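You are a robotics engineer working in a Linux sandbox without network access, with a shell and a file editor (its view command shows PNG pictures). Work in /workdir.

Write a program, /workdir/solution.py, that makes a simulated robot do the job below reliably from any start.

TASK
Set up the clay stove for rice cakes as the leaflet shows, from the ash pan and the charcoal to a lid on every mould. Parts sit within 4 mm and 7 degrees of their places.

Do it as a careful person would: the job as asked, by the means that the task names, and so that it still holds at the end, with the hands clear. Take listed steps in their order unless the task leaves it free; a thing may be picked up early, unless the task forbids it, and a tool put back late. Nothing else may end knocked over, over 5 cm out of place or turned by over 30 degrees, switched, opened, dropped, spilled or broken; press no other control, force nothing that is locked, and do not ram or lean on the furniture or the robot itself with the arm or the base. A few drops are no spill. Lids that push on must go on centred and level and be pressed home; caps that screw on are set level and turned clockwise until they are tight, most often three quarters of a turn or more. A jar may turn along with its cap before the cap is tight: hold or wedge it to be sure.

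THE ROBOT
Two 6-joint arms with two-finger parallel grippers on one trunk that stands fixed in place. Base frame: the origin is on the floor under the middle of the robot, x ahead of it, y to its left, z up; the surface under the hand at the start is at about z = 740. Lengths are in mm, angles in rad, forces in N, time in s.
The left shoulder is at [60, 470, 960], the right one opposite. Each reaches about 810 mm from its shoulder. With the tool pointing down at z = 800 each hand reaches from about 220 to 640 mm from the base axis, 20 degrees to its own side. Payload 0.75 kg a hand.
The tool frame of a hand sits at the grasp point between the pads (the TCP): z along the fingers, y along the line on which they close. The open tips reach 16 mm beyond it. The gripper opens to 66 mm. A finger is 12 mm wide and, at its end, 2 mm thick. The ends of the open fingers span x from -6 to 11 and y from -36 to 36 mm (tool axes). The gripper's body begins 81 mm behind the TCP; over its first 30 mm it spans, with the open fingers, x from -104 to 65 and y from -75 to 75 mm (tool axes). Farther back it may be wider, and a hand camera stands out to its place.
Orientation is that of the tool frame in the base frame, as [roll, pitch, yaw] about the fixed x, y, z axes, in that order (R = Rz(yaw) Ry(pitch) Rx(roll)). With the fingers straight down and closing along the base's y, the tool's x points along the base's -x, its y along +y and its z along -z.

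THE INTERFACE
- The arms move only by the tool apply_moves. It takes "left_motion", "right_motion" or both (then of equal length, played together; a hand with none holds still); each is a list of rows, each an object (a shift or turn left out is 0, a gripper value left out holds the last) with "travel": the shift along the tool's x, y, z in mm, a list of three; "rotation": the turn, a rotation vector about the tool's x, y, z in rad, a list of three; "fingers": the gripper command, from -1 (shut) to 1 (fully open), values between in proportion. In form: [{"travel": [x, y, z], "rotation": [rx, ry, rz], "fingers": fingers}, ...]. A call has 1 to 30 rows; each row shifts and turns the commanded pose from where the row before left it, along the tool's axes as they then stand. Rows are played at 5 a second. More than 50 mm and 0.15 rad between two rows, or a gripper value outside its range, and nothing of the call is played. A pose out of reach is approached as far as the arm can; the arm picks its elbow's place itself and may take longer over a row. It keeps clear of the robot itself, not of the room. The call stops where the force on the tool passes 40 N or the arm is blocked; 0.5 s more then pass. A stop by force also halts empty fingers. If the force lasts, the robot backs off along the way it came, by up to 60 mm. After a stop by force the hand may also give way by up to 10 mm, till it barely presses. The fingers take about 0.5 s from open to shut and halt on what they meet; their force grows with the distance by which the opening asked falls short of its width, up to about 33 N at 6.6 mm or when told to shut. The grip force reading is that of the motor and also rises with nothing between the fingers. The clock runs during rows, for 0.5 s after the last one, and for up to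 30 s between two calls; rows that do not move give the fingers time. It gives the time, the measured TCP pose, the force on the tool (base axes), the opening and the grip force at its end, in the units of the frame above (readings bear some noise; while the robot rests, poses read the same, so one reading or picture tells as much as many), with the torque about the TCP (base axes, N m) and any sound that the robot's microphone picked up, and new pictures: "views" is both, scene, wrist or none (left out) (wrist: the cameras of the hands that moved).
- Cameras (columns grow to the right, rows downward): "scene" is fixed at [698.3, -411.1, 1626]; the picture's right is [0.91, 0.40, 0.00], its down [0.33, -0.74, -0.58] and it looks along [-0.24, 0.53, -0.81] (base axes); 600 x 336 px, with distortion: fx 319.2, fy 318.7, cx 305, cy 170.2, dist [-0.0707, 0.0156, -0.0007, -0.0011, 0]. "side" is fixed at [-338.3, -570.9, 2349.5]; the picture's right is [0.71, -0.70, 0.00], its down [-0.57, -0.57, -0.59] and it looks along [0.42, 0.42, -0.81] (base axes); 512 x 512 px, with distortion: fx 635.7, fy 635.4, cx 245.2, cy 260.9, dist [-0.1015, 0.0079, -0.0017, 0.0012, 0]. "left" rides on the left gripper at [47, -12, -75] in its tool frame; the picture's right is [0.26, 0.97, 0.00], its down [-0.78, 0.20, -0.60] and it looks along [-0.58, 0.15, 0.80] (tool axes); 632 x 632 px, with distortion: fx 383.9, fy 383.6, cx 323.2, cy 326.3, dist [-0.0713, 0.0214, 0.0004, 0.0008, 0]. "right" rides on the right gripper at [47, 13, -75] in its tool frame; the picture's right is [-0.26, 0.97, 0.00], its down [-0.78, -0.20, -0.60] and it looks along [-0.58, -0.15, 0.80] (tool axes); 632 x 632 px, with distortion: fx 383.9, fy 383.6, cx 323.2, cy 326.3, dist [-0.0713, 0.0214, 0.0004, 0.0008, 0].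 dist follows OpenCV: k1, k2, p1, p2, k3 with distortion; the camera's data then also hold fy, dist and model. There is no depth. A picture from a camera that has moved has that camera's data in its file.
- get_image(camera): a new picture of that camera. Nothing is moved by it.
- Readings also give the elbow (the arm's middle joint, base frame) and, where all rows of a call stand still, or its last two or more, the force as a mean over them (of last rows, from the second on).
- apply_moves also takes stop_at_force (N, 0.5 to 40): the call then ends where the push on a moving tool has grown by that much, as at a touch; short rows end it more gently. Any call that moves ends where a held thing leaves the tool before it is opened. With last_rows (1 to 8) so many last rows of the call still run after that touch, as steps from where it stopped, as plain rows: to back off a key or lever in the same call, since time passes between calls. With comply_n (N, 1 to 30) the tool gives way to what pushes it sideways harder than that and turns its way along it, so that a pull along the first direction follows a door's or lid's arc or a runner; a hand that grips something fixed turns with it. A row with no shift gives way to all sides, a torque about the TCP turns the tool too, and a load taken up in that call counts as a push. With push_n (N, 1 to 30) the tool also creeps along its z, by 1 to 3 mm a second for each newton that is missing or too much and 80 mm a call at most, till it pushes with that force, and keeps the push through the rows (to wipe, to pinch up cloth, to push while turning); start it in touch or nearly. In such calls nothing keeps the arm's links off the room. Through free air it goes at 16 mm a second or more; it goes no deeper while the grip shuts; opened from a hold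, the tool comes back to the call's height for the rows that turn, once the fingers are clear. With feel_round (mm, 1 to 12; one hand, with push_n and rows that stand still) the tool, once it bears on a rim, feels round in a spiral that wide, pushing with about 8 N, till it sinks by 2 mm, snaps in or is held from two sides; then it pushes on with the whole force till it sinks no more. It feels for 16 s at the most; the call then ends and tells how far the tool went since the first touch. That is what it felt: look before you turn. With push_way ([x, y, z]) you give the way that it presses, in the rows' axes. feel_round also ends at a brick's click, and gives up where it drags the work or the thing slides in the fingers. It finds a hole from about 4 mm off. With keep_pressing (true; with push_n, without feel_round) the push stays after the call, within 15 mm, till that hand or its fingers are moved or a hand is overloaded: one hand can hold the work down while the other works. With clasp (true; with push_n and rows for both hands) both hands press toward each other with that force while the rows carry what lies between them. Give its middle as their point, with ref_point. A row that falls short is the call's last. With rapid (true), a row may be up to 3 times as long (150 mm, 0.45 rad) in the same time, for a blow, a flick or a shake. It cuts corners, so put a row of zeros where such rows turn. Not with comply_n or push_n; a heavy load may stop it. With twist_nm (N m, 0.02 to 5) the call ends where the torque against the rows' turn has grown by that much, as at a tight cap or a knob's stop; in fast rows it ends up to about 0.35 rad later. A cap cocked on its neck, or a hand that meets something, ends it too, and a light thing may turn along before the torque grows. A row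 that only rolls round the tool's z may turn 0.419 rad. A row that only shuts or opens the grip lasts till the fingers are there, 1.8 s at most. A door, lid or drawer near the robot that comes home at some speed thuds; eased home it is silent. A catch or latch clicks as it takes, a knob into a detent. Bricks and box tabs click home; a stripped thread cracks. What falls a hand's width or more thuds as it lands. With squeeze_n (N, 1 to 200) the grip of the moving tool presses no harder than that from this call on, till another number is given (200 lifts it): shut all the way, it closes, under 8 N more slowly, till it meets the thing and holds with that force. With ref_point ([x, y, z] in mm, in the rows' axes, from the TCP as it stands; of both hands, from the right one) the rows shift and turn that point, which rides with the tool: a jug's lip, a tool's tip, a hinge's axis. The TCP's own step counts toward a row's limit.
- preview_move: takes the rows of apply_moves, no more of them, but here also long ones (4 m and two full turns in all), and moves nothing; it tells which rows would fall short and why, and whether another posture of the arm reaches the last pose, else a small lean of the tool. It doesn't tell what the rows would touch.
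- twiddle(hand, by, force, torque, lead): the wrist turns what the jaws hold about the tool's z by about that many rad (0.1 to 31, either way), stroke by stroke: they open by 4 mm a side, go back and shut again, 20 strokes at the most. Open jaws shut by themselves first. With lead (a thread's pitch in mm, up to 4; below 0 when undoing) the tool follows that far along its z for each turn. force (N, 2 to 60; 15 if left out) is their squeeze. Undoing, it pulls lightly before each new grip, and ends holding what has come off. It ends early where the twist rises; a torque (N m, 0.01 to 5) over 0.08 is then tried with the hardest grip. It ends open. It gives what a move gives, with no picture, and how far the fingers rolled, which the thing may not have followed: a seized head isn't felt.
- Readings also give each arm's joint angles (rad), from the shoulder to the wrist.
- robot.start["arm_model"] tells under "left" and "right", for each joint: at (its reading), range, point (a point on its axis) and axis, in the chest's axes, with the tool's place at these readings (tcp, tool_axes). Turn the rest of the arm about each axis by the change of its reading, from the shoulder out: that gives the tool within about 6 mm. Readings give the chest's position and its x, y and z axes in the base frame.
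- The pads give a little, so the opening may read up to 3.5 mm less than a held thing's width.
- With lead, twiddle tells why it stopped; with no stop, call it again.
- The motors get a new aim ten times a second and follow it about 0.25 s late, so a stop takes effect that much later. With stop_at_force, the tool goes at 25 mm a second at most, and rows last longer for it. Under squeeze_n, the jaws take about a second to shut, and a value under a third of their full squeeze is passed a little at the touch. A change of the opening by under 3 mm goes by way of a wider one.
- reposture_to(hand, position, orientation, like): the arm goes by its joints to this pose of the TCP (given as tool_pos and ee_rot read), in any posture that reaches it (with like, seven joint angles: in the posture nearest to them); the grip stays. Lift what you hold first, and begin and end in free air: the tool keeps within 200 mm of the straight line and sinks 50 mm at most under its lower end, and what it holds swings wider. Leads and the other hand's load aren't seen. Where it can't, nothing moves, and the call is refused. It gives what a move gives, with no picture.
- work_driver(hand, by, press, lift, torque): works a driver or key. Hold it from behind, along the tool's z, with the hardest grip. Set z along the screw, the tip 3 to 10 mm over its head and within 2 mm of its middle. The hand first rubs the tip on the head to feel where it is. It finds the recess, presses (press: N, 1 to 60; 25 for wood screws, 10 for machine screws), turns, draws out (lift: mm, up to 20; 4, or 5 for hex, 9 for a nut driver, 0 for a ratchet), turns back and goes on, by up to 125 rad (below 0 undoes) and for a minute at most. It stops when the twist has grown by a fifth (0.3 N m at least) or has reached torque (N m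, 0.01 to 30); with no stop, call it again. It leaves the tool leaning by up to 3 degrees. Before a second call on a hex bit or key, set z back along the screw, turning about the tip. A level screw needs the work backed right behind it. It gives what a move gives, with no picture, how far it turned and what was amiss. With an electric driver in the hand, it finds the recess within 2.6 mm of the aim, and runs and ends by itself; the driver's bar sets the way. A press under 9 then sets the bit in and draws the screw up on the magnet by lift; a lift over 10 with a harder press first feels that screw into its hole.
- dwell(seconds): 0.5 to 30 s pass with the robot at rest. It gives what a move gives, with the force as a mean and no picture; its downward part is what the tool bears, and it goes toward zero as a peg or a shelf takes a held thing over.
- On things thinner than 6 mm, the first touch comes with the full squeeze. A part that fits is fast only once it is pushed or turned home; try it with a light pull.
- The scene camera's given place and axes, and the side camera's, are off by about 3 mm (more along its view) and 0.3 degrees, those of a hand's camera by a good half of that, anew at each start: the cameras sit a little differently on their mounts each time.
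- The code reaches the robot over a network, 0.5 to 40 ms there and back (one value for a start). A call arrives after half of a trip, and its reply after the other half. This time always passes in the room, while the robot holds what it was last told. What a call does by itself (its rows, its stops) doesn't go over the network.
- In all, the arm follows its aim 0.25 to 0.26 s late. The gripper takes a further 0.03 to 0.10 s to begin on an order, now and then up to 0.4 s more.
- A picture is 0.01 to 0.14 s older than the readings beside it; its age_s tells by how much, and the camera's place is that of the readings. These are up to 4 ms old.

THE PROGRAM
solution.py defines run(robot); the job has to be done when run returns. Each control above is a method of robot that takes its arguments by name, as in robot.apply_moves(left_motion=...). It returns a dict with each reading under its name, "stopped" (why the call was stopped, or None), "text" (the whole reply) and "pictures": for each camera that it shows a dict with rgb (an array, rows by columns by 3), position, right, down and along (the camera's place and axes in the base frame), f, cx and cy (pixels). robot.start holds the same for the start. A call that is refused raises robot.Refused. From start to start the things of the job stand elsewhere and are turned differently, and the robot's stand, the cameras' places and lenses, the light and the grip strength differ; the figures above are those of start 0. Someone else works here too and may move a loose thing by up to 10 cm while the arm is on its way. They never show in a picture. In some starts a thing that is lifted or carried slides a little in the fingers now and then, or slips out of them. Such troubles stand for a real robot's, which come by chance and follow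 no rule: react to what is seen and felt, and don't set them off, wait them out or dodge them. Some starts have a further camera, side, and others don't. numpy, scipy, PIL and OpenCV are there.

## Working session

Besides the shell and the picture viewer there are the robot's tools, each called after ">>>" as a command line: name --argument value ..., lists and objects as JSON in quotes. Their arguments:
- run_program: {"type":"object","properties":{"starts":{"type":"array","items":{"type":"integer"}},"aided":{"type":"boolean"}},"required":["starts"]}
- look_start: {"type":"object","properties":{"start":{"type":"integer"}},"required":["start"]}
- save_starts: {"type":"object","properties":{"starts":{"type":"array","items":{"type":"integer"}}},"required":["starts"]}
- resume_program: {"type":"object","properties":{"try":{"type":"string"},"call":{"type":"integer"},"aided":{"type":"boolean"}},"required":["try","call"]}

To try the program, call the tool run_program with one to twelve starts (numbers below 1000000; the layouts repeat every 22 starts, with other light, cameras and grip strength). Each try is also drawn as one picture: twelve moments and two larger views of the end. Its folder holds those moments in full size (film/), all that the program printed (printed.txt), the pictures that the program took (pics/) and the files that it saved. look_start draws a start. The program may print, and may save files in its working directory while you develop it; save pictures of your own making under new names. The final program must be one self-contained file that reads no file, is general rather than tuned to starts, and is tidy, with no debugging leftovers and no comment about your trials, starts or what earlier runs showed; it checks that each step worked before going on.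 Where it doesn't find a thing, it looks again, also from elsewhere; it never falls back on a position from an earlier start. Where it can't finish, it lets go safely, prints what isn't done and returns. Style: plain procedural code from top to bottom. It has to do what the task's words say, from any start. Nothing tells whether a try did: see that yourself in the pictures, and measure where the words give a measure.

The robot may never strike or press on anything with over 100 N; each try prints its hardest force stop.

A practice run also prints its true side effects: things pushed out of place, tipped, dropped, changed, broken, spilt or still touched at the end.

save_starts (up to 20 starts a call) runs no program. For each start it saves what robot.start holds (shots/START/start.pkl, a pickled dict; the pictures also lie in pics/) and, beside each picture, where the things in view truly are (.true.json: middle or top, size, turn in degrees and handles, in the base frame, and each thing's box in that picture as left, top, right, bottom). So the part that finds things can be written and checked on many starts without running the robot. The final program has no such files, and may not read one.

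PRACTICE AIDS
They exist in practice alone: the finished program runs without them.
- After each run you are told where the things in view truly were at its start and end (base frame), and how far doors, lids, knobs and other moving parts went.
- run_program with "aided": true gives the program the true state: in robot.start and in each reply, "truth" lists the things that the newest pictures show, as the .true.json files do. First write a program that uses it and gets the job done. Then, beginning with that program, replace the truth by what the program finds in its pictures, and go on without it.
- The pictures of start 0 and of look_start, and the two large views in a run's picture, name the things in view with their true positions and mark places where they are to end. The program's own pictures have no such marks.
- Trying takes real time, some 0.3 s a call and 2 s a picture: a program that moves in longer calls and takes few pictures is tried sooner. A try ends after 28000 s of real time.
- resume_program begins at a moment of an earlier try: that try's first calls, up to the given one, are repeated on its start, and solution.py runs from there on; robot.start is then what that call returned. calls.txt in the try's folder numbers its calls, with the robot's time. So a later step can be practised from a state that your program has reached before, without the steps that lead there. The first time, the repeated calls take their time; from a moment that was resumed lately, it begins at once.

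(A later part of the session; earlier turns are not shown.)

```bash
cd /workdir; wc -l src/*.py; ls runs | tail; ls runs/015_start3; cat runs/015_start3/dev.txt | cut -c1-220 | head -150
```

```text
   44 src/dev.py
   17 src/devlog.py
  332 src/p1_motion.py
  579 src/p2_vision.py
  223 src/p3_plan.py
  414 src/p4_work.py
  125 src/p5_main.py
 1734 total
009_start0
010_start0
010_start3
011_start0
012_start16
013_start0
014_start0
015_start3
015_start4
015_start5
calls.txt
dev.txt
film
film.png
log.pkl
pics
printed.txt
solution.py
states.pkl
10 door 3.141592653589793 0.04
10 turn wanted [ 97. 125.] now inf
19 drag 34.0 turned 27.9 shift [-13.  47.] from home [-35. -30.]
19 turn wanted [73. 45.] now inf
28 drag 26.0 turned 17.5 shift [-5. 32.] from home [-21.  -2.]
28 turn wanted [80. 70.] now inf
37 drag 38.0 turned 32.2 shift [-8. 51.] from home [ 26. -20.]
37 turn wanted [45.  0.] now 65.0
38 rehearse L t20 [st67]
40 take L t22 [] pan [293 641 740] S1.00 clock 96
44   hold L t22 [-0.2 -1.1  0.3 -0.4  0.   0.5] S1.00 op 13.0 []
46   hold L t20 [ 0.3 -1.5  0.1 -0.8  0.3  0.1] S1.00 op 13.0 [st87]
49   hold L t21 [ 1.4 -1.3  0.2 -0.7 -0.4 -0.5] S0.97 op 13.0 [st100]
50   nose [127.4   4.1  -2.8]
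51   hold L t21 [ 1.6 -1.4  0.7 -0.3 -1.  -0.8] S0.97 op 13.0 []
51   nose [122.4   5.8  -2.7]
52   hold L t21 [ 1.7 -1.4  0.8 -0.3 -1.4 -0.8] S1.00 op 13.0 [st100]
52   nose [119.6   3.4  -0.6]
53   in 0 0 [109.7   1.2  -0.3] [16.5, 10.9, -5.5]
55   hold L t21 [ 2.  -1.3  0.7 -0.3 -2.1 -0.9] S0.97 op 13.3 [st100]
56   nose [128.    2.4  -1.3]
57   hold L t20 [ 2.1 -1.1  1.3  0.3 -2.2 -1. ] S0.94 op 13.3 [st100]
57   nose [122.3   3.8   1.1]
58   hold L t20 [ 2.1 -1.1  1.3  0.3 -2.3 -1. ] S1.00 op 13.3 [st100]
58   nose [119.8   2.4   0.5]
59   in 0 0 [101.5  -0.6   1. ] [12.3, 5.0, -5.5]
60   home [3.8 0.2 0.9] [13.3, 6.2, -5.9]
63   sits pan [-1.9 -3.1  1. ] lean 0.1 turn 0.5 L t21 [st74 pa77] S0.78
63   sits pan [-1.9 -3.1  1. ] lean 0.1 turn 0.5 L t21 [st74 pa77] S0.78
64 rehearse L t20 [st59 pa100]
65 take L t22 [st70 pa86] pan [534 434 749] S0.87 clock 137
69   hold L t22 [  2.   -8.7 -14.4 -16.3  -2.   -0.7] S0.64 op 13.4 []
70   home [ 5.5  2.  -0.8] [15.6, 9.8, -5.9]
73   sits pan [-2.5 -4.5 -0.7] lean 2.0 turn 0.8 L t38 [st71 pa91] S0.91
73   sits pan [-2.5 -4.5 -0.7] lean 2.0 turn 0.8 L t38 [st71 pa91] S0.91
74 rehearse L t20 [st73 pa100]
75 take L t22 [st68 pa84] pan [534 434 747] S0.84 clock 152
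80   hold L t22 [  1.5  -7.5 -13.7 -15.8  -1.4  -0.6] S0.66 op 13.3 []
81   home [ 6.5  2.1 -1. ] [17.5, 9.4, -6.9]
84   sits pan [-2.6 -4.6 -0.5] lean 2.0 turn 1.3 L t37 [st75 pa93] S0.93
84   sits pan [-2.6 -4.6 -0.5] lean 2.0 turn 1.3 L t37 [st75 pa93] S0.93
85 rehearse L t20 [st67 pa100]
86 take L t22 [st69 pa84] pan [533 433 748] S0.84 clock 168
90   hold L t22 [ 0.   1.5  0.1 -0.1 -0.1 -0.3] UNSEEN op 13.0 []
91   home [ 2.9 -0.7 -0.9] [14.7, 4.9, -8.1]
94   sits pan [-0.3 -2.8  0.7] lean 0.1 turn 0.4 L t22 [st73 pa88] S0.89
95 take L t0 [] basket [278 889 740] S0.84 clock 184
99   hold L t0 [ 0.4 -0.3 -0.5 -0.5 -1.1 -0.1] S0.90 op 17.0 []
100   hold L t1 [-0.1 -0.1 -4.  -0.2  0.1 -0.1] S0.96 op 17.4 [st73]
101   hold L t0 [-0.1 -0.1 -4.2 -0.2  0.2 -0.1] S0.99 op 17.4 []
105   above [-1.1 -0.1 -2.2]
106   down [ 0.9 -1.3 -0.5]
109   sits basket [-0.2  1.8 -0.2] lean 0.3 turn 0.0 L t1 [st97 ba99] S0.99
110 take L t0 [] plate [482 674 740] S0.94 clock 208
114   hold L t0 [-0.1  0.1 -0.7  0.4 -0.6 -0.9] S0.84 op 19.6 []
115   hold L t1 [-0.1  0.1 -0.5  0.6 -0.6 -0.9] S0.88 op 19.6 [st81 ba91]
116   hold L t1 [-0.1  0.1 -0.6  0.6 -0.6 -0.9] S0.88 op 19.6 [ba83]
119   above [-0.  -0.2 -0.8]
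120   down [0.3 0.8 0.3]
123   sits plate [ 0.3 -0.7  2. ] lean 0.1 turn 0.1 L t1 [st100 pl96] S0.97
124 take L t0 [st93] mould [280 402 740] S1.00 clock 231
128   hold L t0 [ 0.2 -0.1  1.9  0.6 -0.5  0.2] S1.00 op 56.5 [st96]
129   hold L t1 [ 0.  -0.1  2.3  0.2 -0.7  0.2] S0.98 op 56.5 [st100 pl95]
130   hold L t1 [ 0.1 -0.2  2.4  0.2 -0.8  0.2] S0.96 op 56.5 [st100 pl93]
131   above [-0.4 -0.1  0.1]
132   down [0.  0.2 0.6]
135   sits mould [ 0.   0.2 -1.2] lean 0.5 turn 0.0 L t1 [st100 pl96 mo100] S1.00
136 take L t0 [st95] mould [284 288 740] S1.00 clock 250
140   hold L t0 [-0.9 -0.3  1.3 -0.6 -0.7  0.1] S0.96 op 55.7 []
141   hold L t1 [-1.  -0.4  1.4 -1.1 -0.8  0.1] S0.92 op 55.7 [st100 pl87 mo100]
142   hold L t1 [-0.8 -0.5  1.5 -1.4 -1.2  0.1] S0.81 op 55.7 [st100 pl77 mo100]
143   above [0.1 0.1 0.7]
144   down [-0.2  0.1  0.1]
147   sits mould [-0.2  0.1 -0.7] lean 0.7 turn 0.0 L t2 [st100 pl90 mo100 mo100] S1.00
148 take L t0 [] mould [364  76 740] S1.00 clock 271
152   hold L t0 [-0.7 -0.1  0.9  0.4 -0.4  0. ] S0.94 op 55.5 []
153   hold L t0 [-0.7 -0.2  1.2  0.1 -0.5  0. ] S0.98 op 55.5 [st77 pl100 mo100]
154   hold L t1 [-1.  -0.2  1.4  0.3 -0.1  0. ] S0.94 op 55.5 [st85 pl97 mo94 mo98]
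159   above [-1.2  0.9 -1.7]
160   down [1.3 0.6 0.7]
163   sits mould [ 0.9  1.1 -1.2] lean 0.4 turn 0.0 L t0 [st76 pl100 mo84 mo94 mo100] S1.00
164 take L t8 [] mould [292 -83 740] S1.00 clock 297
168   hold L t8 [ 0.5  0.   1.9  0.1 -1.1 -0.1] S0.98 op 57.5 []
169   hold L t6 [ 0.2 -0.   2.2  0.2 -1.1 -0.1] S0.95 op 57.5 [st87 pl100 mo90 mo100]
170   hold L t6 [ 0.3 -0.   2.2  0.2 -1.2 -0.1] S0.88 op 57.5 [st90 pl100 mo95 mo79 mo100]
171   above [0.3 0.5 0.2]
172   down [ 1.  -0.2  1.4]
175   sits mould [ 0.9  0.1 -0.9] lean 0.5 turn 0.0 L t8 [st85 pl92 mo90 mo95 mo98 mo100] S1.00
176 take L t16 [] mould [455  -5 740] S1.00 clock 320
181   hold L t16 [-0.3 -0.1 -1.1 -0.1 -0.1  0.4] S0.96 op 56.1 []
182   hold L t16 [-0.3 -0.1 -1.  -0.1 -0.2  0.4] S0.90 op 55.3 [st86 pl100 mo73 mo78]
183   hold L t16 [-0.3 -0.1 -0.9 -0.1 -0.3  0.4] S0.97 op 55.3 [st91 pl100 mo96 mo85 mo72]
187   above [-0.4 -0.5  0.7]
188   down [ 0.2  0.  -1. ]
191   sits mould [ 0.4  0.  -0.9] lean 0.5 turn 0.0 L t16 [st92 pl100 mo97 mo83 mo88 mo93 mo98] S0.99
192 take L t32 [] mould [567  -5 740] S0.99 clock 343
199   hold L t32 [ 1.1 -0.   3.1  0.1 -0.7  0.1] S0.88 op 57.3 []
200   hold L t31 [ 0.6 -0.3  3.4 -0.2 -0.6  0.1] S0.91 op 57.3 [st100 pl86 mo97 mo88]
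201   hold L t31 [ 0.4 -0.2  3.5  0.  -0.5  0.1] S0.93 op 57.3 [mo97 mo100]
203   above [ 0.1 -0.6  0.8]
204   down [ 0.9 -0.7  4.4]
207   sits mould [ 0.8 -1.  -0.2] lean 0.4 turn 0.0 L t32 [st93 pl100 mo100 mo84 mo100 mo89] S0.90
209 take R t0 [] mould [ 356 -176  740] S1.00 clock 372
213   hold R t0 [ 0.   0.2  0.2  1.4 -1.6  0.1] S1.00 op 55.4 []
214   hold R t2 [ 0.1  0.3  0.   1.4 -1.8  0.1] S1.00 op 55.4 []
220 take L t0 [] mould [373  21 740] S1.00 clock 395
224   hold L t0 [ 0.  -0.1  1.4 -0.5 -1.2 -0.3] S0.98 op 55.3 []
225   hold L t1 [-0.2 -0.3  1.9 -0.7 -1.2 -0.3] S0.89 op 55.3 [st96 mo96 mo94 mo93 mo100]
226   hold L t1 [-0.2 -0.1  1.8 -0.2 -1.1 -0.3] S0.96 op 55.3 [st96 mo93 mo94 mo100]
229   above [-0.4  0.6  0. ]
230   down [0.6 0.3 0.5]
233   sits mould [ 0.8  0.  -1.1] lean 0.4 turn 0.0 L t0 [st80 mo86 mo93 mo92 mo100 mo98] S0.98
234 take L t0 [] lid [258 166 740] S1.00 clock 417
238   hold L t0 [ 0.8  0.1  0.9  0.1 -0.2 -0.1] S1.00 op 16.4 [] miss:lid
239   hold L t0 [ 0.6  0.1  0.7  0.7 -1.4 -0.1] S1.00 op 16.4 [st96 mo95 mo97 mo100 mo100 mo83] miss:lid
240   hold L t2 [ 0.6  0.1  0.8  0.8 -1.2 -0.1] S1.00 op 16.4 [st82 mo96 mo96 mo82 mo100 mo95] miss:lid
241   above [ 0.   0.1 -1.4]
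242   down [ 0.6 -0.1 -0.3]
246   sits lid [ 0.7 -0.1 -0.2] lean 0.2 turn 0.0 L t30 [] S1.00
247 take L t0 [] lid [348 198 740] S1.00 clock 439
252   hold L t1 [-0.3  0.   0.9 -0.  -0.1  0.1] S1.00 op 16.4 []
253   hold L t0 [-0.4 -0.   0.8  0.4 -1.7  0.1] S0.85 op 16.4 [st100 mo91 mo100 mo82 mo89 li100]
254   hold L t2 [-0.5 -0.   1.1  0.2 -0.6  0.1] S1.00 op 16.4 [st88 mo100 mo100 mo96 li100]
258   above [-2.2 -0.5 -0.1]
259   down [ 0.2 -1.  -0.8]
262   sits lid [ 0.5 -0.7 -0.1] lean 0.7 turn 0.0 L t1 [st100 mo100 mo80 mo78 li100 li100] S1.00
263 take L t0 [] lid [274  55 740] S1.00 clock 462
267   hold L t0 [-0.3  0.1  0.6  0.1  0.2  0.2] S1.00 op 16.7 []
268   hold L t0 [-0.4  0.   0.3  0.4 -1.3  0.2] S1.00 op 16.7 [st82 mo95 mo100 mo87 li100 li100]
269   hold L t1 [-0.4  0.1  0.5  0.5 -0.9  0.3] S1.00 op 16.7 [st84 mo100 mo82 li100]
270   above [-0.1 -0.6 -0.2]
271   down [0.2 0.3 0. ]
274   sits lid [ 0.2  0.3 -0.4] lean 0.4 turn 0.0 L t1 [st100 mo100 mo84 mo88 li100 li100 li100] S1.00
275 take L t0 [] lid [439  86 740] S1.00 clock 483
280   hold L t0 [-0.8  0.2 -0.8  0.5  0.   0.1] S1.00 op 16.5 []
281   hold L t1 [-0.9  0.2 -1.   1.  -1.5  0.1] S0.88 op 16.5 [mo100 mo86 mo71 li84]
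282   hold L t2 [-0.9  0.2 -0.8  0.8 -1.   0.1] S1.00 op 16.5 [st72 mo90 mo73 li82 li100]
283   above [ 0.3 -0.3 -0.7]
284   down [ 0.2 -0.2 -0.4]
287   sits lid [ 0.5 -0.3 -0.2] lean 0.6 turn 0.0 L t1 [st86 mo87 mo90 mo75 li100 li89 li100 li100] S1.00
288 take L t16 [st92 mo95 mo82 li64] lid [526 188 740] S1.00 clock 505
292   hold L t16 [ 1.4  0.1  0.1  0.1 -0.4 -0.1] S0.85 op 16.5 [st71 mo92]
293   hold L t16 [ 1.6  0.1 -0.4  0.6 -3.6 -0.1] S0.79 op 16.5 [st77 mo95 mo100 mo93 li100 li85]
294   hold L t12 [ 1.7  0.1 -0.3  0.9 -4.  -0.1] S0.85 op 16.5 [st83 mo100 mo84 li83]
296   above [-0.4 -0.3  0.7]
297   down [ 1.3 -0.6  1.3]
300   sits lid [ 1.1 -1.   0.3] lean 0.4 turn 0.0 L t12 [st86 mo100 mo91 mo92 li89 li87 li100 li100 li100] S1.00
301 take L t36 [] lid [660 106 740] S0.88 clock 528
305   hold L t36 [-0.7  0.   1.  -0.  -0.2  0.2] S0.90 op 16.4 []
306   hold L t36 [-1.   0.   1.  -0.1 -0.2  0.2] S0.90 op 16.4 []
```

```bash
cd /workdir; cat src/p1_motion.py src/p3_plan.py
```

```text
"""Sets up the clay stove: ash pan, charcoal basket, mould plate, seven moulds, seven lids.

Lengths are in mm and angles in rad. Poses are 4 x 4 matrices in the base frame.
The hand cameras find the parts and, while they do, calibrate the arms.
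"""
from types import SimpleNamespace as Record

import cv2
import numpy as np
from scipy.spatial.transform import Rotation

DEG = np.pi / 180
TABLE = 740.0
UP = np.array([0.0, 0.0, 1.0])
inv = np.linalg.inv
norm = np.linalg.norm


class Trouble(Exception):
    """A step that could not be done."""


# ---------------------------------------------------------------- poses

def rot_x(a):
    c, s = np.cos(a), np.sin(a)
    return np.array([[1, 0, 0], [0, c, -s], [0, s, c]])


def rot_y(a):
    c, s = np.cos(a), np.sin(a)
    return np.array([[c, 0, s], [0, 1, 0], [-s, 0, c]])


def rot_z(a):
    c, s = np.cos(a), np.sin(a)
    return np.array([[c, -s, 0], [s, c, 0], [0, 0, 1]])


def frame(place, axes=None):
    pose = np.eye(4)
    pose[:3, 3] = place
    if axes is not None:
        pose[:3, :3] = axes
    return pose


def nudge(step):
    """The pose of a shift and a rotation vector."""
    return frame(step[:3], cv2.Rodrigues(np.array(step[3:], float))[0])


def step_of(pose):
    return np.r_[pose[:3, 3], Rotation.from_matrix(pose[:3, :3]).as_rotvec()]


def adjoint(pose):
    """Turns a small step given in this pose's own axes into one in the axes that hold it."""
    axes = pose[:3, :3]
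    return np.block([[axes, np.cross(pose[:3, 3], axes.T).T], [np.zeros((3, 3)), axes]])


def carried(pose, points):
    return np.asarray(points, float) @ pose[:3, :3].T + pose[:3, 3]


def shifted(pose, by):
    return frame(by) @ pose


def spun(pose, point, angle):
    """The pose, turned about the vertical through a point."""
    return frame(point, rot_z(angle)) @ frame(-point) @ pose


def wrap(angle, period=2 * np.pi):
    return (angle + period / 2) % period - period / 2


def way(angle):
    return np.array([np.cos(angle), np.sin(angle), 0.0])


def bearing(vector):
    return np.arctan2(vector[1], vector[0])


def lean_of(pose):
    return np.arccos(np.clip(pose[2, 2], -1, 1))


def hand_axes(heading, tilt):
    """Fingers down, camera looking toward the heading, finger tips swung that way by the tilt."""
    return rot_z(heading) @ rot_y(-tilt) @ np.diag([-1.0, 1.0, -1.0])


# ---------------------------------------------------------------- arm model

SHOULDERS = {'left': np.array([60.0, 470.0, 960.0]), 'right': np.array([60.0, -470.0, 960.0])}
JOINT_SIGNS = {'left': np.array([-1, 1, 1, -1, 1, -1]), 'right': np.ones(6)}
JOINT_LOW = np.array([-2.9, -1.7, 0.42, -2.4, 0.16, -2.97])
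JOINT_HIGH = np.array([2.9, 1.218, 3.0, 2.4, 2.15, 2.97])
UPPER_ARM, CRANK, FOREARM, HAND = np.hypot(60, 300), np.arctan2(60, 300), 300.0, 199.7
TOOL_AXES = np.array([[0.0, 0, 1], [0, 1, 0], [-1, 0, 0]])
WRIST_REACH = 602.0

# Spread of an arm's unknown errors: joint zeros, joint scales, sag per N m, sag per N m of
# the load, shoulder place and lean, link lengths, tool place and lean, and a local rest.
ERROR_SPREAD = np.r_[np.array([1, 1, 1.2, 2.5, 2.5, 2.5]) * DEG, np.full(6, 0.004),
                     np.array([0.1, 0.15, 0.6, 0.6]) * DEG, np.array([0.15, 0.2, 0.8, 0.8]) * DEG,
                     [10, 10, 10, 0.3 * DEG, 0.3 * DEG], [3, 3], [2, 2, 2, 0.3 * DEG, 0.3 * DEG],
                     np.full(3, 0.6), np.full(3, 0.12 * DEG)]
ERRORS = len(ERROR_SPREAD)


def links(q, longer=(0.0, 0.0)):
    """Joint axes, elbow, wrist and tool pose, from the shoulder."""
    waist = rot_z(q[0])
    upper = waist @ rot_y(q[1] + CRANK)
    elbow = upper[:, 2] * (UPPER_ARM + longer[0])
    fore = waist @ rot_y(q[1] + q[2] - np.pi / 2)
    wrist = elbow + fore[:, 0] * (FOREARM + longer[1])
    hand = fore @ rot_x(q[3]) @ rot_y(q[4])
    axes = np.array([UP, waist[:, 1], waist[:, 1], fore[:, 0], hand[:, 1], hand[:, 0]])
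    return axes, elbow, wrist, frame(wrist + hand[:, 0] * HAND, hand @ rot_x(q[5]) @ TOOL_AXES)


def ideal_pose(arm, q):
    return shifted(links(q)[3], arm.shoulder)


def ideal_joints(arm, pose):
    wrist = pose[:3, 3] - pose[:3, 2] * HAND - arm.shoulder
    span = np.clip(norm(wrist), 50, UPPER_ARM + FOREARM - 0.1)
    waist = bearing(wrist)
    rise = np.arccos((UPPER_ARM ** 2 + span ** 2 - FOREARM ** 2) / (2 * UPPER_ARM * span))
    shoulder = np.arctan2(np.hypot(wrist[0], wrist[1]), wrist[2]) - rise - CRANK
    elbow = np.arccos((span ** 2 - UPPER_ARM ** 2 - FOREARM ** 2) / (2 * UPPER_ARM * FOREARM)) + CRANK
    m = (rot_z(waist) @ rot_y(shoulder + elbow - np.pi / 2)).T @ pose[:3, :3] @ TOOL_AXES.T
    return np.array([waist, shoulder, elbow, np.arctan2(m[1, 0], -m[2, 0]),
                     np.arccos(np.clip(m[0, 0], -1, 1)), np.arctan2(m[0, 1], m[0, 2])])


def torques(arm, q):
    """Joint torques (N m) from the arm's own weight and from its load."""
    axes, elbow, wrist, tool = links(q)
    pivots = np.array([np.zeros(3), np.zeros(3), elbow, wrist, wrist, wrist])

    def of(mass, place, joints):
        lever = (place - pivots) / 1000
        return 9.81 * mass * (axes[:, 1] * lever[:, 0] - axes[:, 0] * lever[:, 1]) * (np.arange(6) < joints)

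    own = of(0.8, 0.7 * elbow, 2) + of(0.7, 0.45 * elbow + 0.55 * wrist, 3) + of(0.75, carried(tool, [-8, 0, -110]), 6)
    load = of(arm.held.mass, carried(tool, arm.grasp[:3, 3]), 6) if arm.held else np.zeros(6)
    return own, load


def true_pose(arm, q, errors=None, weight=None):
    """Where the tool truly is at these joint readings, by the calibration so far."""
    e = arm.errors if errors is None else errors
    own, load = weight or torques(arm, q)
    bent = q + e[:6] + e[6:12] * (q - [0, 0.3, 1.7, 0, 1.2, 0])
    bent[1:5] += e[12:16] * (own - [0, 6, 2.7, 0, 0, 0])[1:5] + e[16:20] * load[1:5]
    base = nudge(np.r_[arm.shoulder + e[20:23], e[23:25], 0])
    return base @ links(bent, e[25:27])[3] @ nudge(np.r_[e[27:32], 0] + e[32:])


def joints_for(arm, pose, rounds=3):
    """Joint readings that put the tool truly at this pose."""
    aim = pose
    for _ in range(rounds):
        q = ideal_joints(arm, aim)
        aim = ideal_pose(arm, q) @ inv(true_pose(arm, q)) @ pose
    return ideal_joints(arm, aim)


def joint_room(q):
    return min((q - JOINT_LOW).min(), (JOINT_HIGH - q).min())


def within_reach(arm, pose):
    """The pose, drawn toward the shoulder as far as the arm's length demands."""
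    wrist = pose[:3, 3] - pose[:3, 2] * HAND - arm.shoulder
    beyond = norm(wrist[:2]) - np.sqrt(max((WRIST_REACH - 8) ** 2 - wrist[2] ** 2, 1e4))
    return shifted(pose, -max(beyond, 0) * way(bearing(wrist)))


def tool(arm):
    return true_pose(arm, arm.q)


# ---------------------------------------------------------------- moving

# A joint comes to rest short of its command by: a constant, friction, sag, friction that
# grows with the weight, and sag from the load. These are first guesses; the arm learns its own.
LAG_GUESS = DEG * np.array([[0, 0.2, 0, 0, 0], [0, 0.2, -0.1, 0.16, -0.9], [0, 0.25, 0, 0.08, -0.9],
                            [0, 0.25, 0, 0, -1.5], [0, 0.4, 0, 0, -1.5], [0, 0.3, 0, 0, 0]])
LAG_SPREAD = DEG * np.array([0.4, 0.15, 0.08, 0.04, 0.5])
STICKING = 0.12 * DEG


def new_arm(name):
    return Record(name=name, shoulder=SHOULDERS[name], errors=np.zeros(ERRORS), held=None, grasp=None,
                  lag=LAG_GUESS.copy(), lag_doubt=np.tile(np.diag(LAG_SPREAD ** 2), (6, 1, 1)),
                  going=np.zeros(6), adrift=True, white=np.full(3, 170.0), mount=None, mount_known=False,
                  looked_from=np.eye(4), view=None, parked=False, failed_at=[])


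def note(job, reply):
    job.reply = reply
    for arm in job.arms:
        arm.q = np.delete(reply[arm.name + '_joint angles'], 2) * JOINT_SIGNS[arm.name]
        arm.opening = reply[arm.name + '_opening']


def read_pose(job, arm):
    turn = Rotation.from_euler('xyz', job.reply[arm.name + '_ee_rot'])
    return frame(job.reply[arm.name + '_tool_pos'], turn.as_matrix())


def lag_terms(arm, q, going):
    own, load = torques(arm, q)
    return np.c_[np.ones(6), going, own, going * np.abs(own), load]


def learn_lag(arm, driven):
    terms = lag_terms(arm, arm.q, arm.going)
    for j in np.flatnonzero(driven):
        doubt = arm.lag_doubt[j] + np.diag([0.06 * DEG, 0.04 * DEG, 0, 0, 0]) ** 2
        gain = doubt @ terms[j] / (terms[j] @ doubt @ terms[j] + (0.1 * DEG) ** 2)
        arm.lag[j] += gain * np.clip(arm.command[j] - arm.q[j] - terms[j] @ arm.lag[j], -DEG, DEG)
        arm.lag_doubt[j] = doubt - np.outer(gain, terms[j] @ doubt)


def anchor(job, arm):
    """Makes the arm's command known again by sending it to where it is. For free air only."""
    command = np.clip(arm.q, JOINT_LOW, JOINT_HIGH)
    command += (lag_terms(arm, command, np.zeros(6)) * arm.lag).sum(1)
    pose = ideal_pose(arm, command)
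    try:
        note(job, job.robot.reposture_to(hand=arm.name, position=pose[:3, 3].tolist(),
                                         orientation=Rotation.from_matrix(pose[:3, :3]).as_euler('xyz').tolist(),
                                         like=np.insert(command * JOINT_SIGNS[arm.name], 2, 0).tolist()))
    except job.robot.Refused:
        return
    arm.command, arm.adrift = command, False


def play(job, arm, commands, opening=None, picture=False):
    """Plays joint commands as rows. Returns False where the arm was stopped or fell short."""
    rows = []
    for command in commands:
        whole = step_of(inv(ideal_pose(arm, arm.command)) @ ideal_pose(arm, command))
        parts = int(max(norm(whole[:3]) / 47, norm(whole[3:]) / 0.142)) + 1
        poses = [ideal_pose(arm, q) for q in np.linspace(arm.command, command, parts + 1)]
        for step in (step_of(inv(a) @ b) for a, b in zip(poses, poses[1:])):
            rows.append({'travel': step[:3].tolist(), 'rotation': step[3:].tolist()})
        arm.command = command
    rows += [{}] * picture
    if opening is not None:
        rows[0]['fingers'] = opening / 33 - 1
    while rows:
        views = 'wrist' if picture and len(rows) <= 30 else 'none'
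        note(job, job.robot.apply_moves(**{arm.name + '_motion': rows[:30]}, views=views))
        rows = rows[30:]
        if job.reply['stopped'] or 'out of reach' in job.reply['text']:
            arm.command, arm.adrift = ideal_joints(arm, read_pose(job, arm)), True
            return False
    return True


def follow(job, arm, poses, touching=False, **options):
    """Leads the tool through true poses, commanding each joint beyond its friction."""
    expected, command, commands = arm.q.copy(), arm.command.copy(), []
    driven = np.zeros(6, bool)
    for pose in poses:
        q = joints_for(arm, pose)
        moves = np.abs(q - expected) > STICKING
        arm.going = np.where(moves, np.sign(q - expected), arm.going)
        expected = np.where(moves, q, expected)
        command = np.where(moves, q + (lag_terms(arm, q, arm.going) * arm.lag).sum(1), command)
        commands.append(command)
        driven |= moves
    arm.parked = False
    done = play(job, arm, commands, **options)
    if done and not touching and not arm.adrift:
        learn_lag(arm, driven)
    return done


def eased(count):
    """Shares of a way that start and end gently."""
    pace = np.minimum(1, 0.45 * np.minimum(np.arange(count) + 1, count - np.arange(count)))
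    return np.cumsum(pace) / pace.sum()


def line(start, end, pace=20.0):
    turn = step_of(inv(start) @ end)[3:]
    shift = end[:3, 3] - start[:3, 3]
    count = int(max(norm(shift) / pace, norm(turn) / 0.09) + 0.6) + 1
    return [shifted(start @ nudge(np.r_[0, 0, 0, turn * t]), shift * t) for t in eased(count)]


def swing(arm, start, end, pace=42.0):
    """A way round the shoulder on which height, tilt and wrist roll change evenly."""
    def numbers(pose):
        wrist = pose[:3, 3] - pose[:3, 2] * HAND - arm.shoulder
        own = rot_z(-bearing(wrist)) @ pose[:3, :3]
        lean = np.cross(-UP, own[:, 2])
        lean *= np.arccos(np.clip(-own[2, 2], -1, 1)) / max(norm(lean), 1e-9)
        upright = nudge(np.r_[0, 0, 0, -lean])[:3, :3] @ own
        return np.r_[bearing(wrist), norm(wrist[:2]), pose[2, 3], lean[:2], bearing(-upright[:, 0])]

    def pose_at(n):
        axes = rot_z(n[0]) @ nudge([0, 0, 0, n[3], n[4], 0])[:3, :3] @ hand_axes(n[5], 0)
        place = arm.shoulder + n[1] * way(n[0]) + axes[:, 2] * HAND
        return frame([place[0], place[1], n[2]], axes)

    a, b = numbers(start), numbers(end)
    gap = b - a
    length = norm([gap[0] * max(a[1], b[1]), gap[1], gap[2]]) + HAND * norm(gap[3:5])
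    count = int(max(length / pace, norm([gap[0] + gap[5], gap[3], gap[4]]) / 0.13) + 1.5) + 1
    return [pose_at(a + gap * t) for t in eased(count)]


def miss(arm, pose):
    return tool(arm)[:3, 3] - pose[:3, 3]


def grip(job, arm, opening):
    """Sets the fingers to an opening and gives them time."""
    note(job, job.robot.apply_moves(**{arm.name + '_motion': [{'fingers': opening / 33 - 1}]}))


# ---------------------------------------------------------------- planning

OPEN = 66.0
TABLE_BACK = 680.0
TILTS = np.array([0, 8, 16, 22, 28, 32, 36, 40, 43, 46, 49, 52, 55]) * DEG
ROUND = np.arange(24) * 15 * DEG
SIGHT = np.array([-0.27, 0.0, 0.963])

# For each kind: how far the fingers open round it, from how far off it is looked at, the turns
# at which it fits its seat, and its holds. A hold is the point between the pads and the hand's
# heading, both in the part's axes, and the part's width there. Holds after the first one of a pan,
# mould or lid only serve to fetch it from an awkward place.
HANDLING = {
    'pan': Record(opening=36.0, distance=130, turns=[0],
                  holds=[((0, -57, 12.5), np.pi / 2, 12.2)] + [((side * 33.5, 10, 14), turn * np.pi / 2, 2.5)
                                                              for side in (-1, 1) for turn in (-1, 1)]),
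    'basket': Record(opening=50.0, distance=100, turns=None, holds=[((0, 0, 47), 0, 18.0)]),
    'plate': Record(opening=35.0, distance=150, turns=[0, np.pi],
                    holds=[(hole / 2 + 6.5 * UP, bearing(hole) + side * np.pi / 2, 20.5) for hole in HOLES[1:] for side in (-1, 1)]),
    'mould': Record(opening=OPEN, distance=70, turns=None, holds=[((0, 0, 18), 0, 56.0), ((-3, 0, 19.5), 0, 56.0)]),
    'lid': Record(opening=44.0, distance=70, turns=None, holds=[((0, 0, 26), 0, 17.8), ((-3, 0, 30), 0, 17.8)]),
}


def finger_points(opening):
    return np.vstack([finger_corners(opening, side)[:9] for side in (-1, 1)])


# The gripper's rail, its camera, the housing opposite the camera, and the wrist.
HAND_BODY = np.vstack([block((-26, 26), (-75, -50, -25, 0, 25, 50, 75), (-81, -100)),
                       block((43, 62), (-22, 0, 22), (-73, -90)), block((-65, -90, -104), (-25, 0, 25), (-85, -140)),
                       block((-32, 32), (-32, 32), (-130, -165, -200))])
OPEN_HAND = np.vstack([HAND_BODY, finger_points(OPEN), block((-22, 22), (-62, 62), (-50,))])


def is_round(kind):
    return HANDLING[kind].turns is None


def rings_besides(job, *left_out):
    return solids_of([thing for thing in job.things if all(thing is not other for other in left_out)])


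def gaps(points, rings):
    """How far each point is from the parts."""
    radial = norm(points[:, None, :2] - rings[:, :2], axis=2)
    across = np.maximum(radial - rings[:, 3], rings[:, 2] - radial)
    upright = np.maximum(points[:, 2:] - rings[:, 5], rings[:, 4] - points[:, 2:])
    return np.maximum(across, upright).min(1, initial=500)


def stand_gap(points):
    """How far the points are from the robot's deck and the feet of its arms."""
    x, y, z = points[:, 0], np.abs(points[:, 1]), points[:, 2]
    return min(np.max([x - 180, y - 630, z - 845], 0).min(), np.maximum(np.hypot(x - 60, y - 470) - 115, z - 960).min())


def room(arm, pose, q, opening, rings):
    """The least room that fingers, hand and forearm have to spare at this pose and these joints."""
    _, elbow, wrist, as_read = links(q)
    body = np.vstack([carried(pose, HAND_BODY), np.linspace(wrist, elbow, 8)[:6] + arm.shoulder - 38 * UP])
    hand = np.vstack([carried(pose, OPEN_HAND), carried(as_read, OPEN_HAND) + arm.shoulder])
    return min(gaps(carried(pose, finger_points(opening)), rings).min() - 1, gaps(body, rings).min() - 4,
               body[:, 2].min() - TABLE - 4, stand_gap(hand))


def backed_off(pose, distance):
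    return shifted(pose, distance * (0.25 * UP - 0.75 * pose[:3, 2]))


def effort(arm, poses, opening, rings):
    """How awkward these poses are for the arm. Infinite where one cannot be taken."""
    total = 0
    for pose in poses:
        if norm(pose[:3, 3] - pose[:3, 2] * HAND - arm.shoulder) > WRIST_REACH + 25:
            return np.inf
        q = joints_for(arm, pose, 1)
        spare = joint_room(q)
        gap = room(arm, pose, q, opening, rings) if spare > 0 else -1
        if gap < 0:
            return np.inf
        overhang = max(carried(pose, HAND_BODY)[:, 0].max() - TABLE_BACK, 0)
        failures = sum(norm(pose[:3, 3] - bad[:3, 3]) < 150 and np.trace(pose[:3, :3].T @ bad[:3, :3]) > 2.85 for bad in arm.failed_at)
        total = max(total, 6 * abs(q[5]) + 6 * abs(q[3]) + 150 * max(0.25 - spare, 0) + 3 * max(11 - gap, 0)
                    + 0.4 * overhang + 15 * failures)
    return total


def easiest(options):
    """The (effort, ...) option of least effort, or None."""
    return min((option for option in options if option[0] < np.inf), key=lambda option: option[0], default=None)


def pinch(point, heading, tilt):
    return frame(point, hand_axes(heading, tilt)) @ frame(-PAD)


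def upright(pose, turn=0.0):
    return frame(pose[:3, 3], rot_z(bearing(pose[:3, 0]) + turn))


def pick_pose(thing, hold, heading):
    """The tool's pose for a hold. A round part is taken at any heading."""
    if is_round(thing.kind):
        point = carried(hold, PAD) * UP
        return frame(carried(place(thing), point) - point, rot_z(heading)) @ hold
    return upright(place(thing)) @ hold


def headings_for(arm, point, hold, zero):
    """Headings to try at a round part. A hand that is much tilted has to point away from its shoulder."""
    if hold[2, 2] < -np.cos(30 * DEG):
        return ROUND + zero
    return bearing(point - arm.shoulder) + np.arange(-56, 57, 7) * DEG


def best_pick(job, arm, thing, hold):
    """The easiest heading at which the arm can take a part by this hold."""
    rings = rings_besides(job, thing, *parts(job, 'plate') * bool(thing.base))
    headings = headings_for(arm, spot(thing), hold, bearing(place(thing.base or thing)[:3, 0])) if is_round(thing.kind) else [0]
    poses = [(pick_pose(thing, hold, heading), heading) for heading in headings]
    return easiest((effort(arm, [pose, backed_off(pose, 50)], HANDLING[thing.kind].opening, rings), heading) for pose, heading in poses)


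def best_drop(job, arm, kind, hold, target, leaving=None):
    """The easiest turn at which the arm can set a part down at the target."""
    how = HANDLING[kind]
    rings = rings_besides(job, leaving, *parts(job, 'plate') * bool(target[2, 3] > TABLE + 100))
    zero = bearing(target[:3, 0])
    turns = headings_for(arm, target[:3, 3], hold, zero) - zero if is_round(kind) else how.turns
    poses = [(target @ frame(0, rot_z(turn)) @ hold, turn) for turn in turns]
    return easiest((effort(arm, [pose, shifted(pose, 35 * UP)], how.opening, rings), turn) for pose, turn in poses)


def ways_to_take(job, thing, tilts, fetching):
    """The ways in which an arm can take the part, by growing tilt, each with its effort."""
    holds = HANDLING[thing.kind].holds
    proper = len(holds) if thing.kind == 'plate' else 1
    for tilt in tilts:
        for arm in job.arms:
            for i, (point, heading, width) in enumerate(holds if fetching else holds[:proper]):
                hold = pinch(point, heading, tilt)
                pick = best_pick(job, arm, thing, hold)
                if pick:
                    yield tilt / DEG + pick[0] + 12 * (i >= proper), Record(arm=arm, thing=thing, hold=hold, width=width, heading=pick[1], tilt=tilt)


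def plan_move(job, ways, target, drop=best_drop):
    """The easiest of these ways to take a part that also lets it be set down at the target, or None."""
    options = []
    for cost, plan in ways:
        if options and plan.tilt / DEG + 15 > easiest(options)[0]:
            break
        end = drop(job, plan.arm, plan.thing.kind, plan.hold, target, plan.thing)
        if end:
            options.append((cost + end[0], Record(**vars(plan), turn=end[1], target=target)))
    return easiest(options)


def fetches(job, thing):
    """The easiest ways to take a part only to set it down elsewhere on the table."""
    return sorted(sorted(ways_to_take(job, thing, TILTS, True), key=lambda way: way[0])[:10], key=lambda way: way[1].tilt)


def free_spots(job, kind, remoteness, leaving=None):
    """Poses with room for a part on the stretch of table that the parts first stood on, nearest first."""
    grid = block(np.arange(205 + RADIUS[kind], job.stove_home[0] + 70, 20), np.arange(-600, 950, 20), [TABLE])
    roomy = grid[gaps(grid + 5 * UP, rings_besides(job, leaving)) > RADIUS[kind] + (10 if kind == 'pan' else 25)]
    spots = []
    for point in sorted(roomy, key=remoteness):
        if cv2.pointPolygonTest(job.field, tuple(point[:2]), True) > -15 and all(norm(point - other) > 50 for other in spots):
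            spots.append(point)
    return [frame(point, rot_z(turn)) for point in spots for turn in (ROUND[::3] if kind == 'pan' else [0])]


def aloft(arm, pose, height):
    """The pose raised to a height and drawn in from the back of the table."""
    out = pose[:3, 3] - arm.shoulder
    reach = 570 + HAND * max(pose[:2, 2] @ out[:2] / norm(out[:2]) - 0.3, 0)
    lifted = shifted(pose, max(height - pose[2, 3], 0) * UP - max(norm(out[:2]) - reach, 0) * way(bearing(out)))
    return within_reach(arm, lifted)


def route(job, arm, goal):
    """The lowest way to the goal that keeps the hand and what it holds clear of everything."""
    start, rings = tool(arm), rings_besides(job)
    load = carried(arm.grasp, np.vstack(HULLS[arm.held.kind])) if arm.held else PAD[None]

    def spare(pose):
        q, points = joints_for(arm, pose, 1), carried(pose, load)
        return min(room(arm, pose, q, OPEN, rings), gaps(points, rings).min(), stand_gap(points), 22 + 400 * joint_room(q))

    wanted, ways = min(22, spare(start) - 2, spare(goal) - 2), []
    for height in TABLE + np.array([70, 100, 140, 180, 220, 270]):
        first, last = aloft(arm, start, height), aloft(arm, goal, height)
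        across = swing(arm, first, last)
        poses = line(start, first, 35) + across + line(last, goal, 30)
        least = min(min(map(spare, poses)) - wanted, min(map(spare, across[1:-2]), default=22) - 22)
        ways.append((-least, poses))
        if least >= 0:
            break
    return easiest(ways)[1]


def view_pose(arm, target, distance, heading, tilt):
    """The tool's pose at which the camera has the target at that distance, clear of the fingers."""
    axes = hand_axes(heading, tilt)
    side = 1 if arm.name == 'right' else -1
    offset = np.array([47, 12.5 * side, -76]) + distance * (SIGHT - [0, 0.07 * side, 0])
    return within_reach(arm, frame(np.array(target) - axes @ offset, axes))


def best_view(job, arm, target, distance, headings=ROUND, tilts=(-15, 0, 15, 30)):
    """The easiest pose from which the arm sees the target, or None."""
    rings, options = rings_besides(job), []
    for heading in headings:
        for tilt in tilts:
            pose = view_pose(arm, target, distance, heading, tilt * DEG)
            askew = np.cross(carried(inv(pose @ arm.mount), target), inv(arm.mount)[:3, :3] @ SIGHT)
            options.append((effort(arm, [pose], OPEN, rings) + 0.3 * abs(tilt) + 0.4 * norm(askew), pose))
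    return easiest(options)
```

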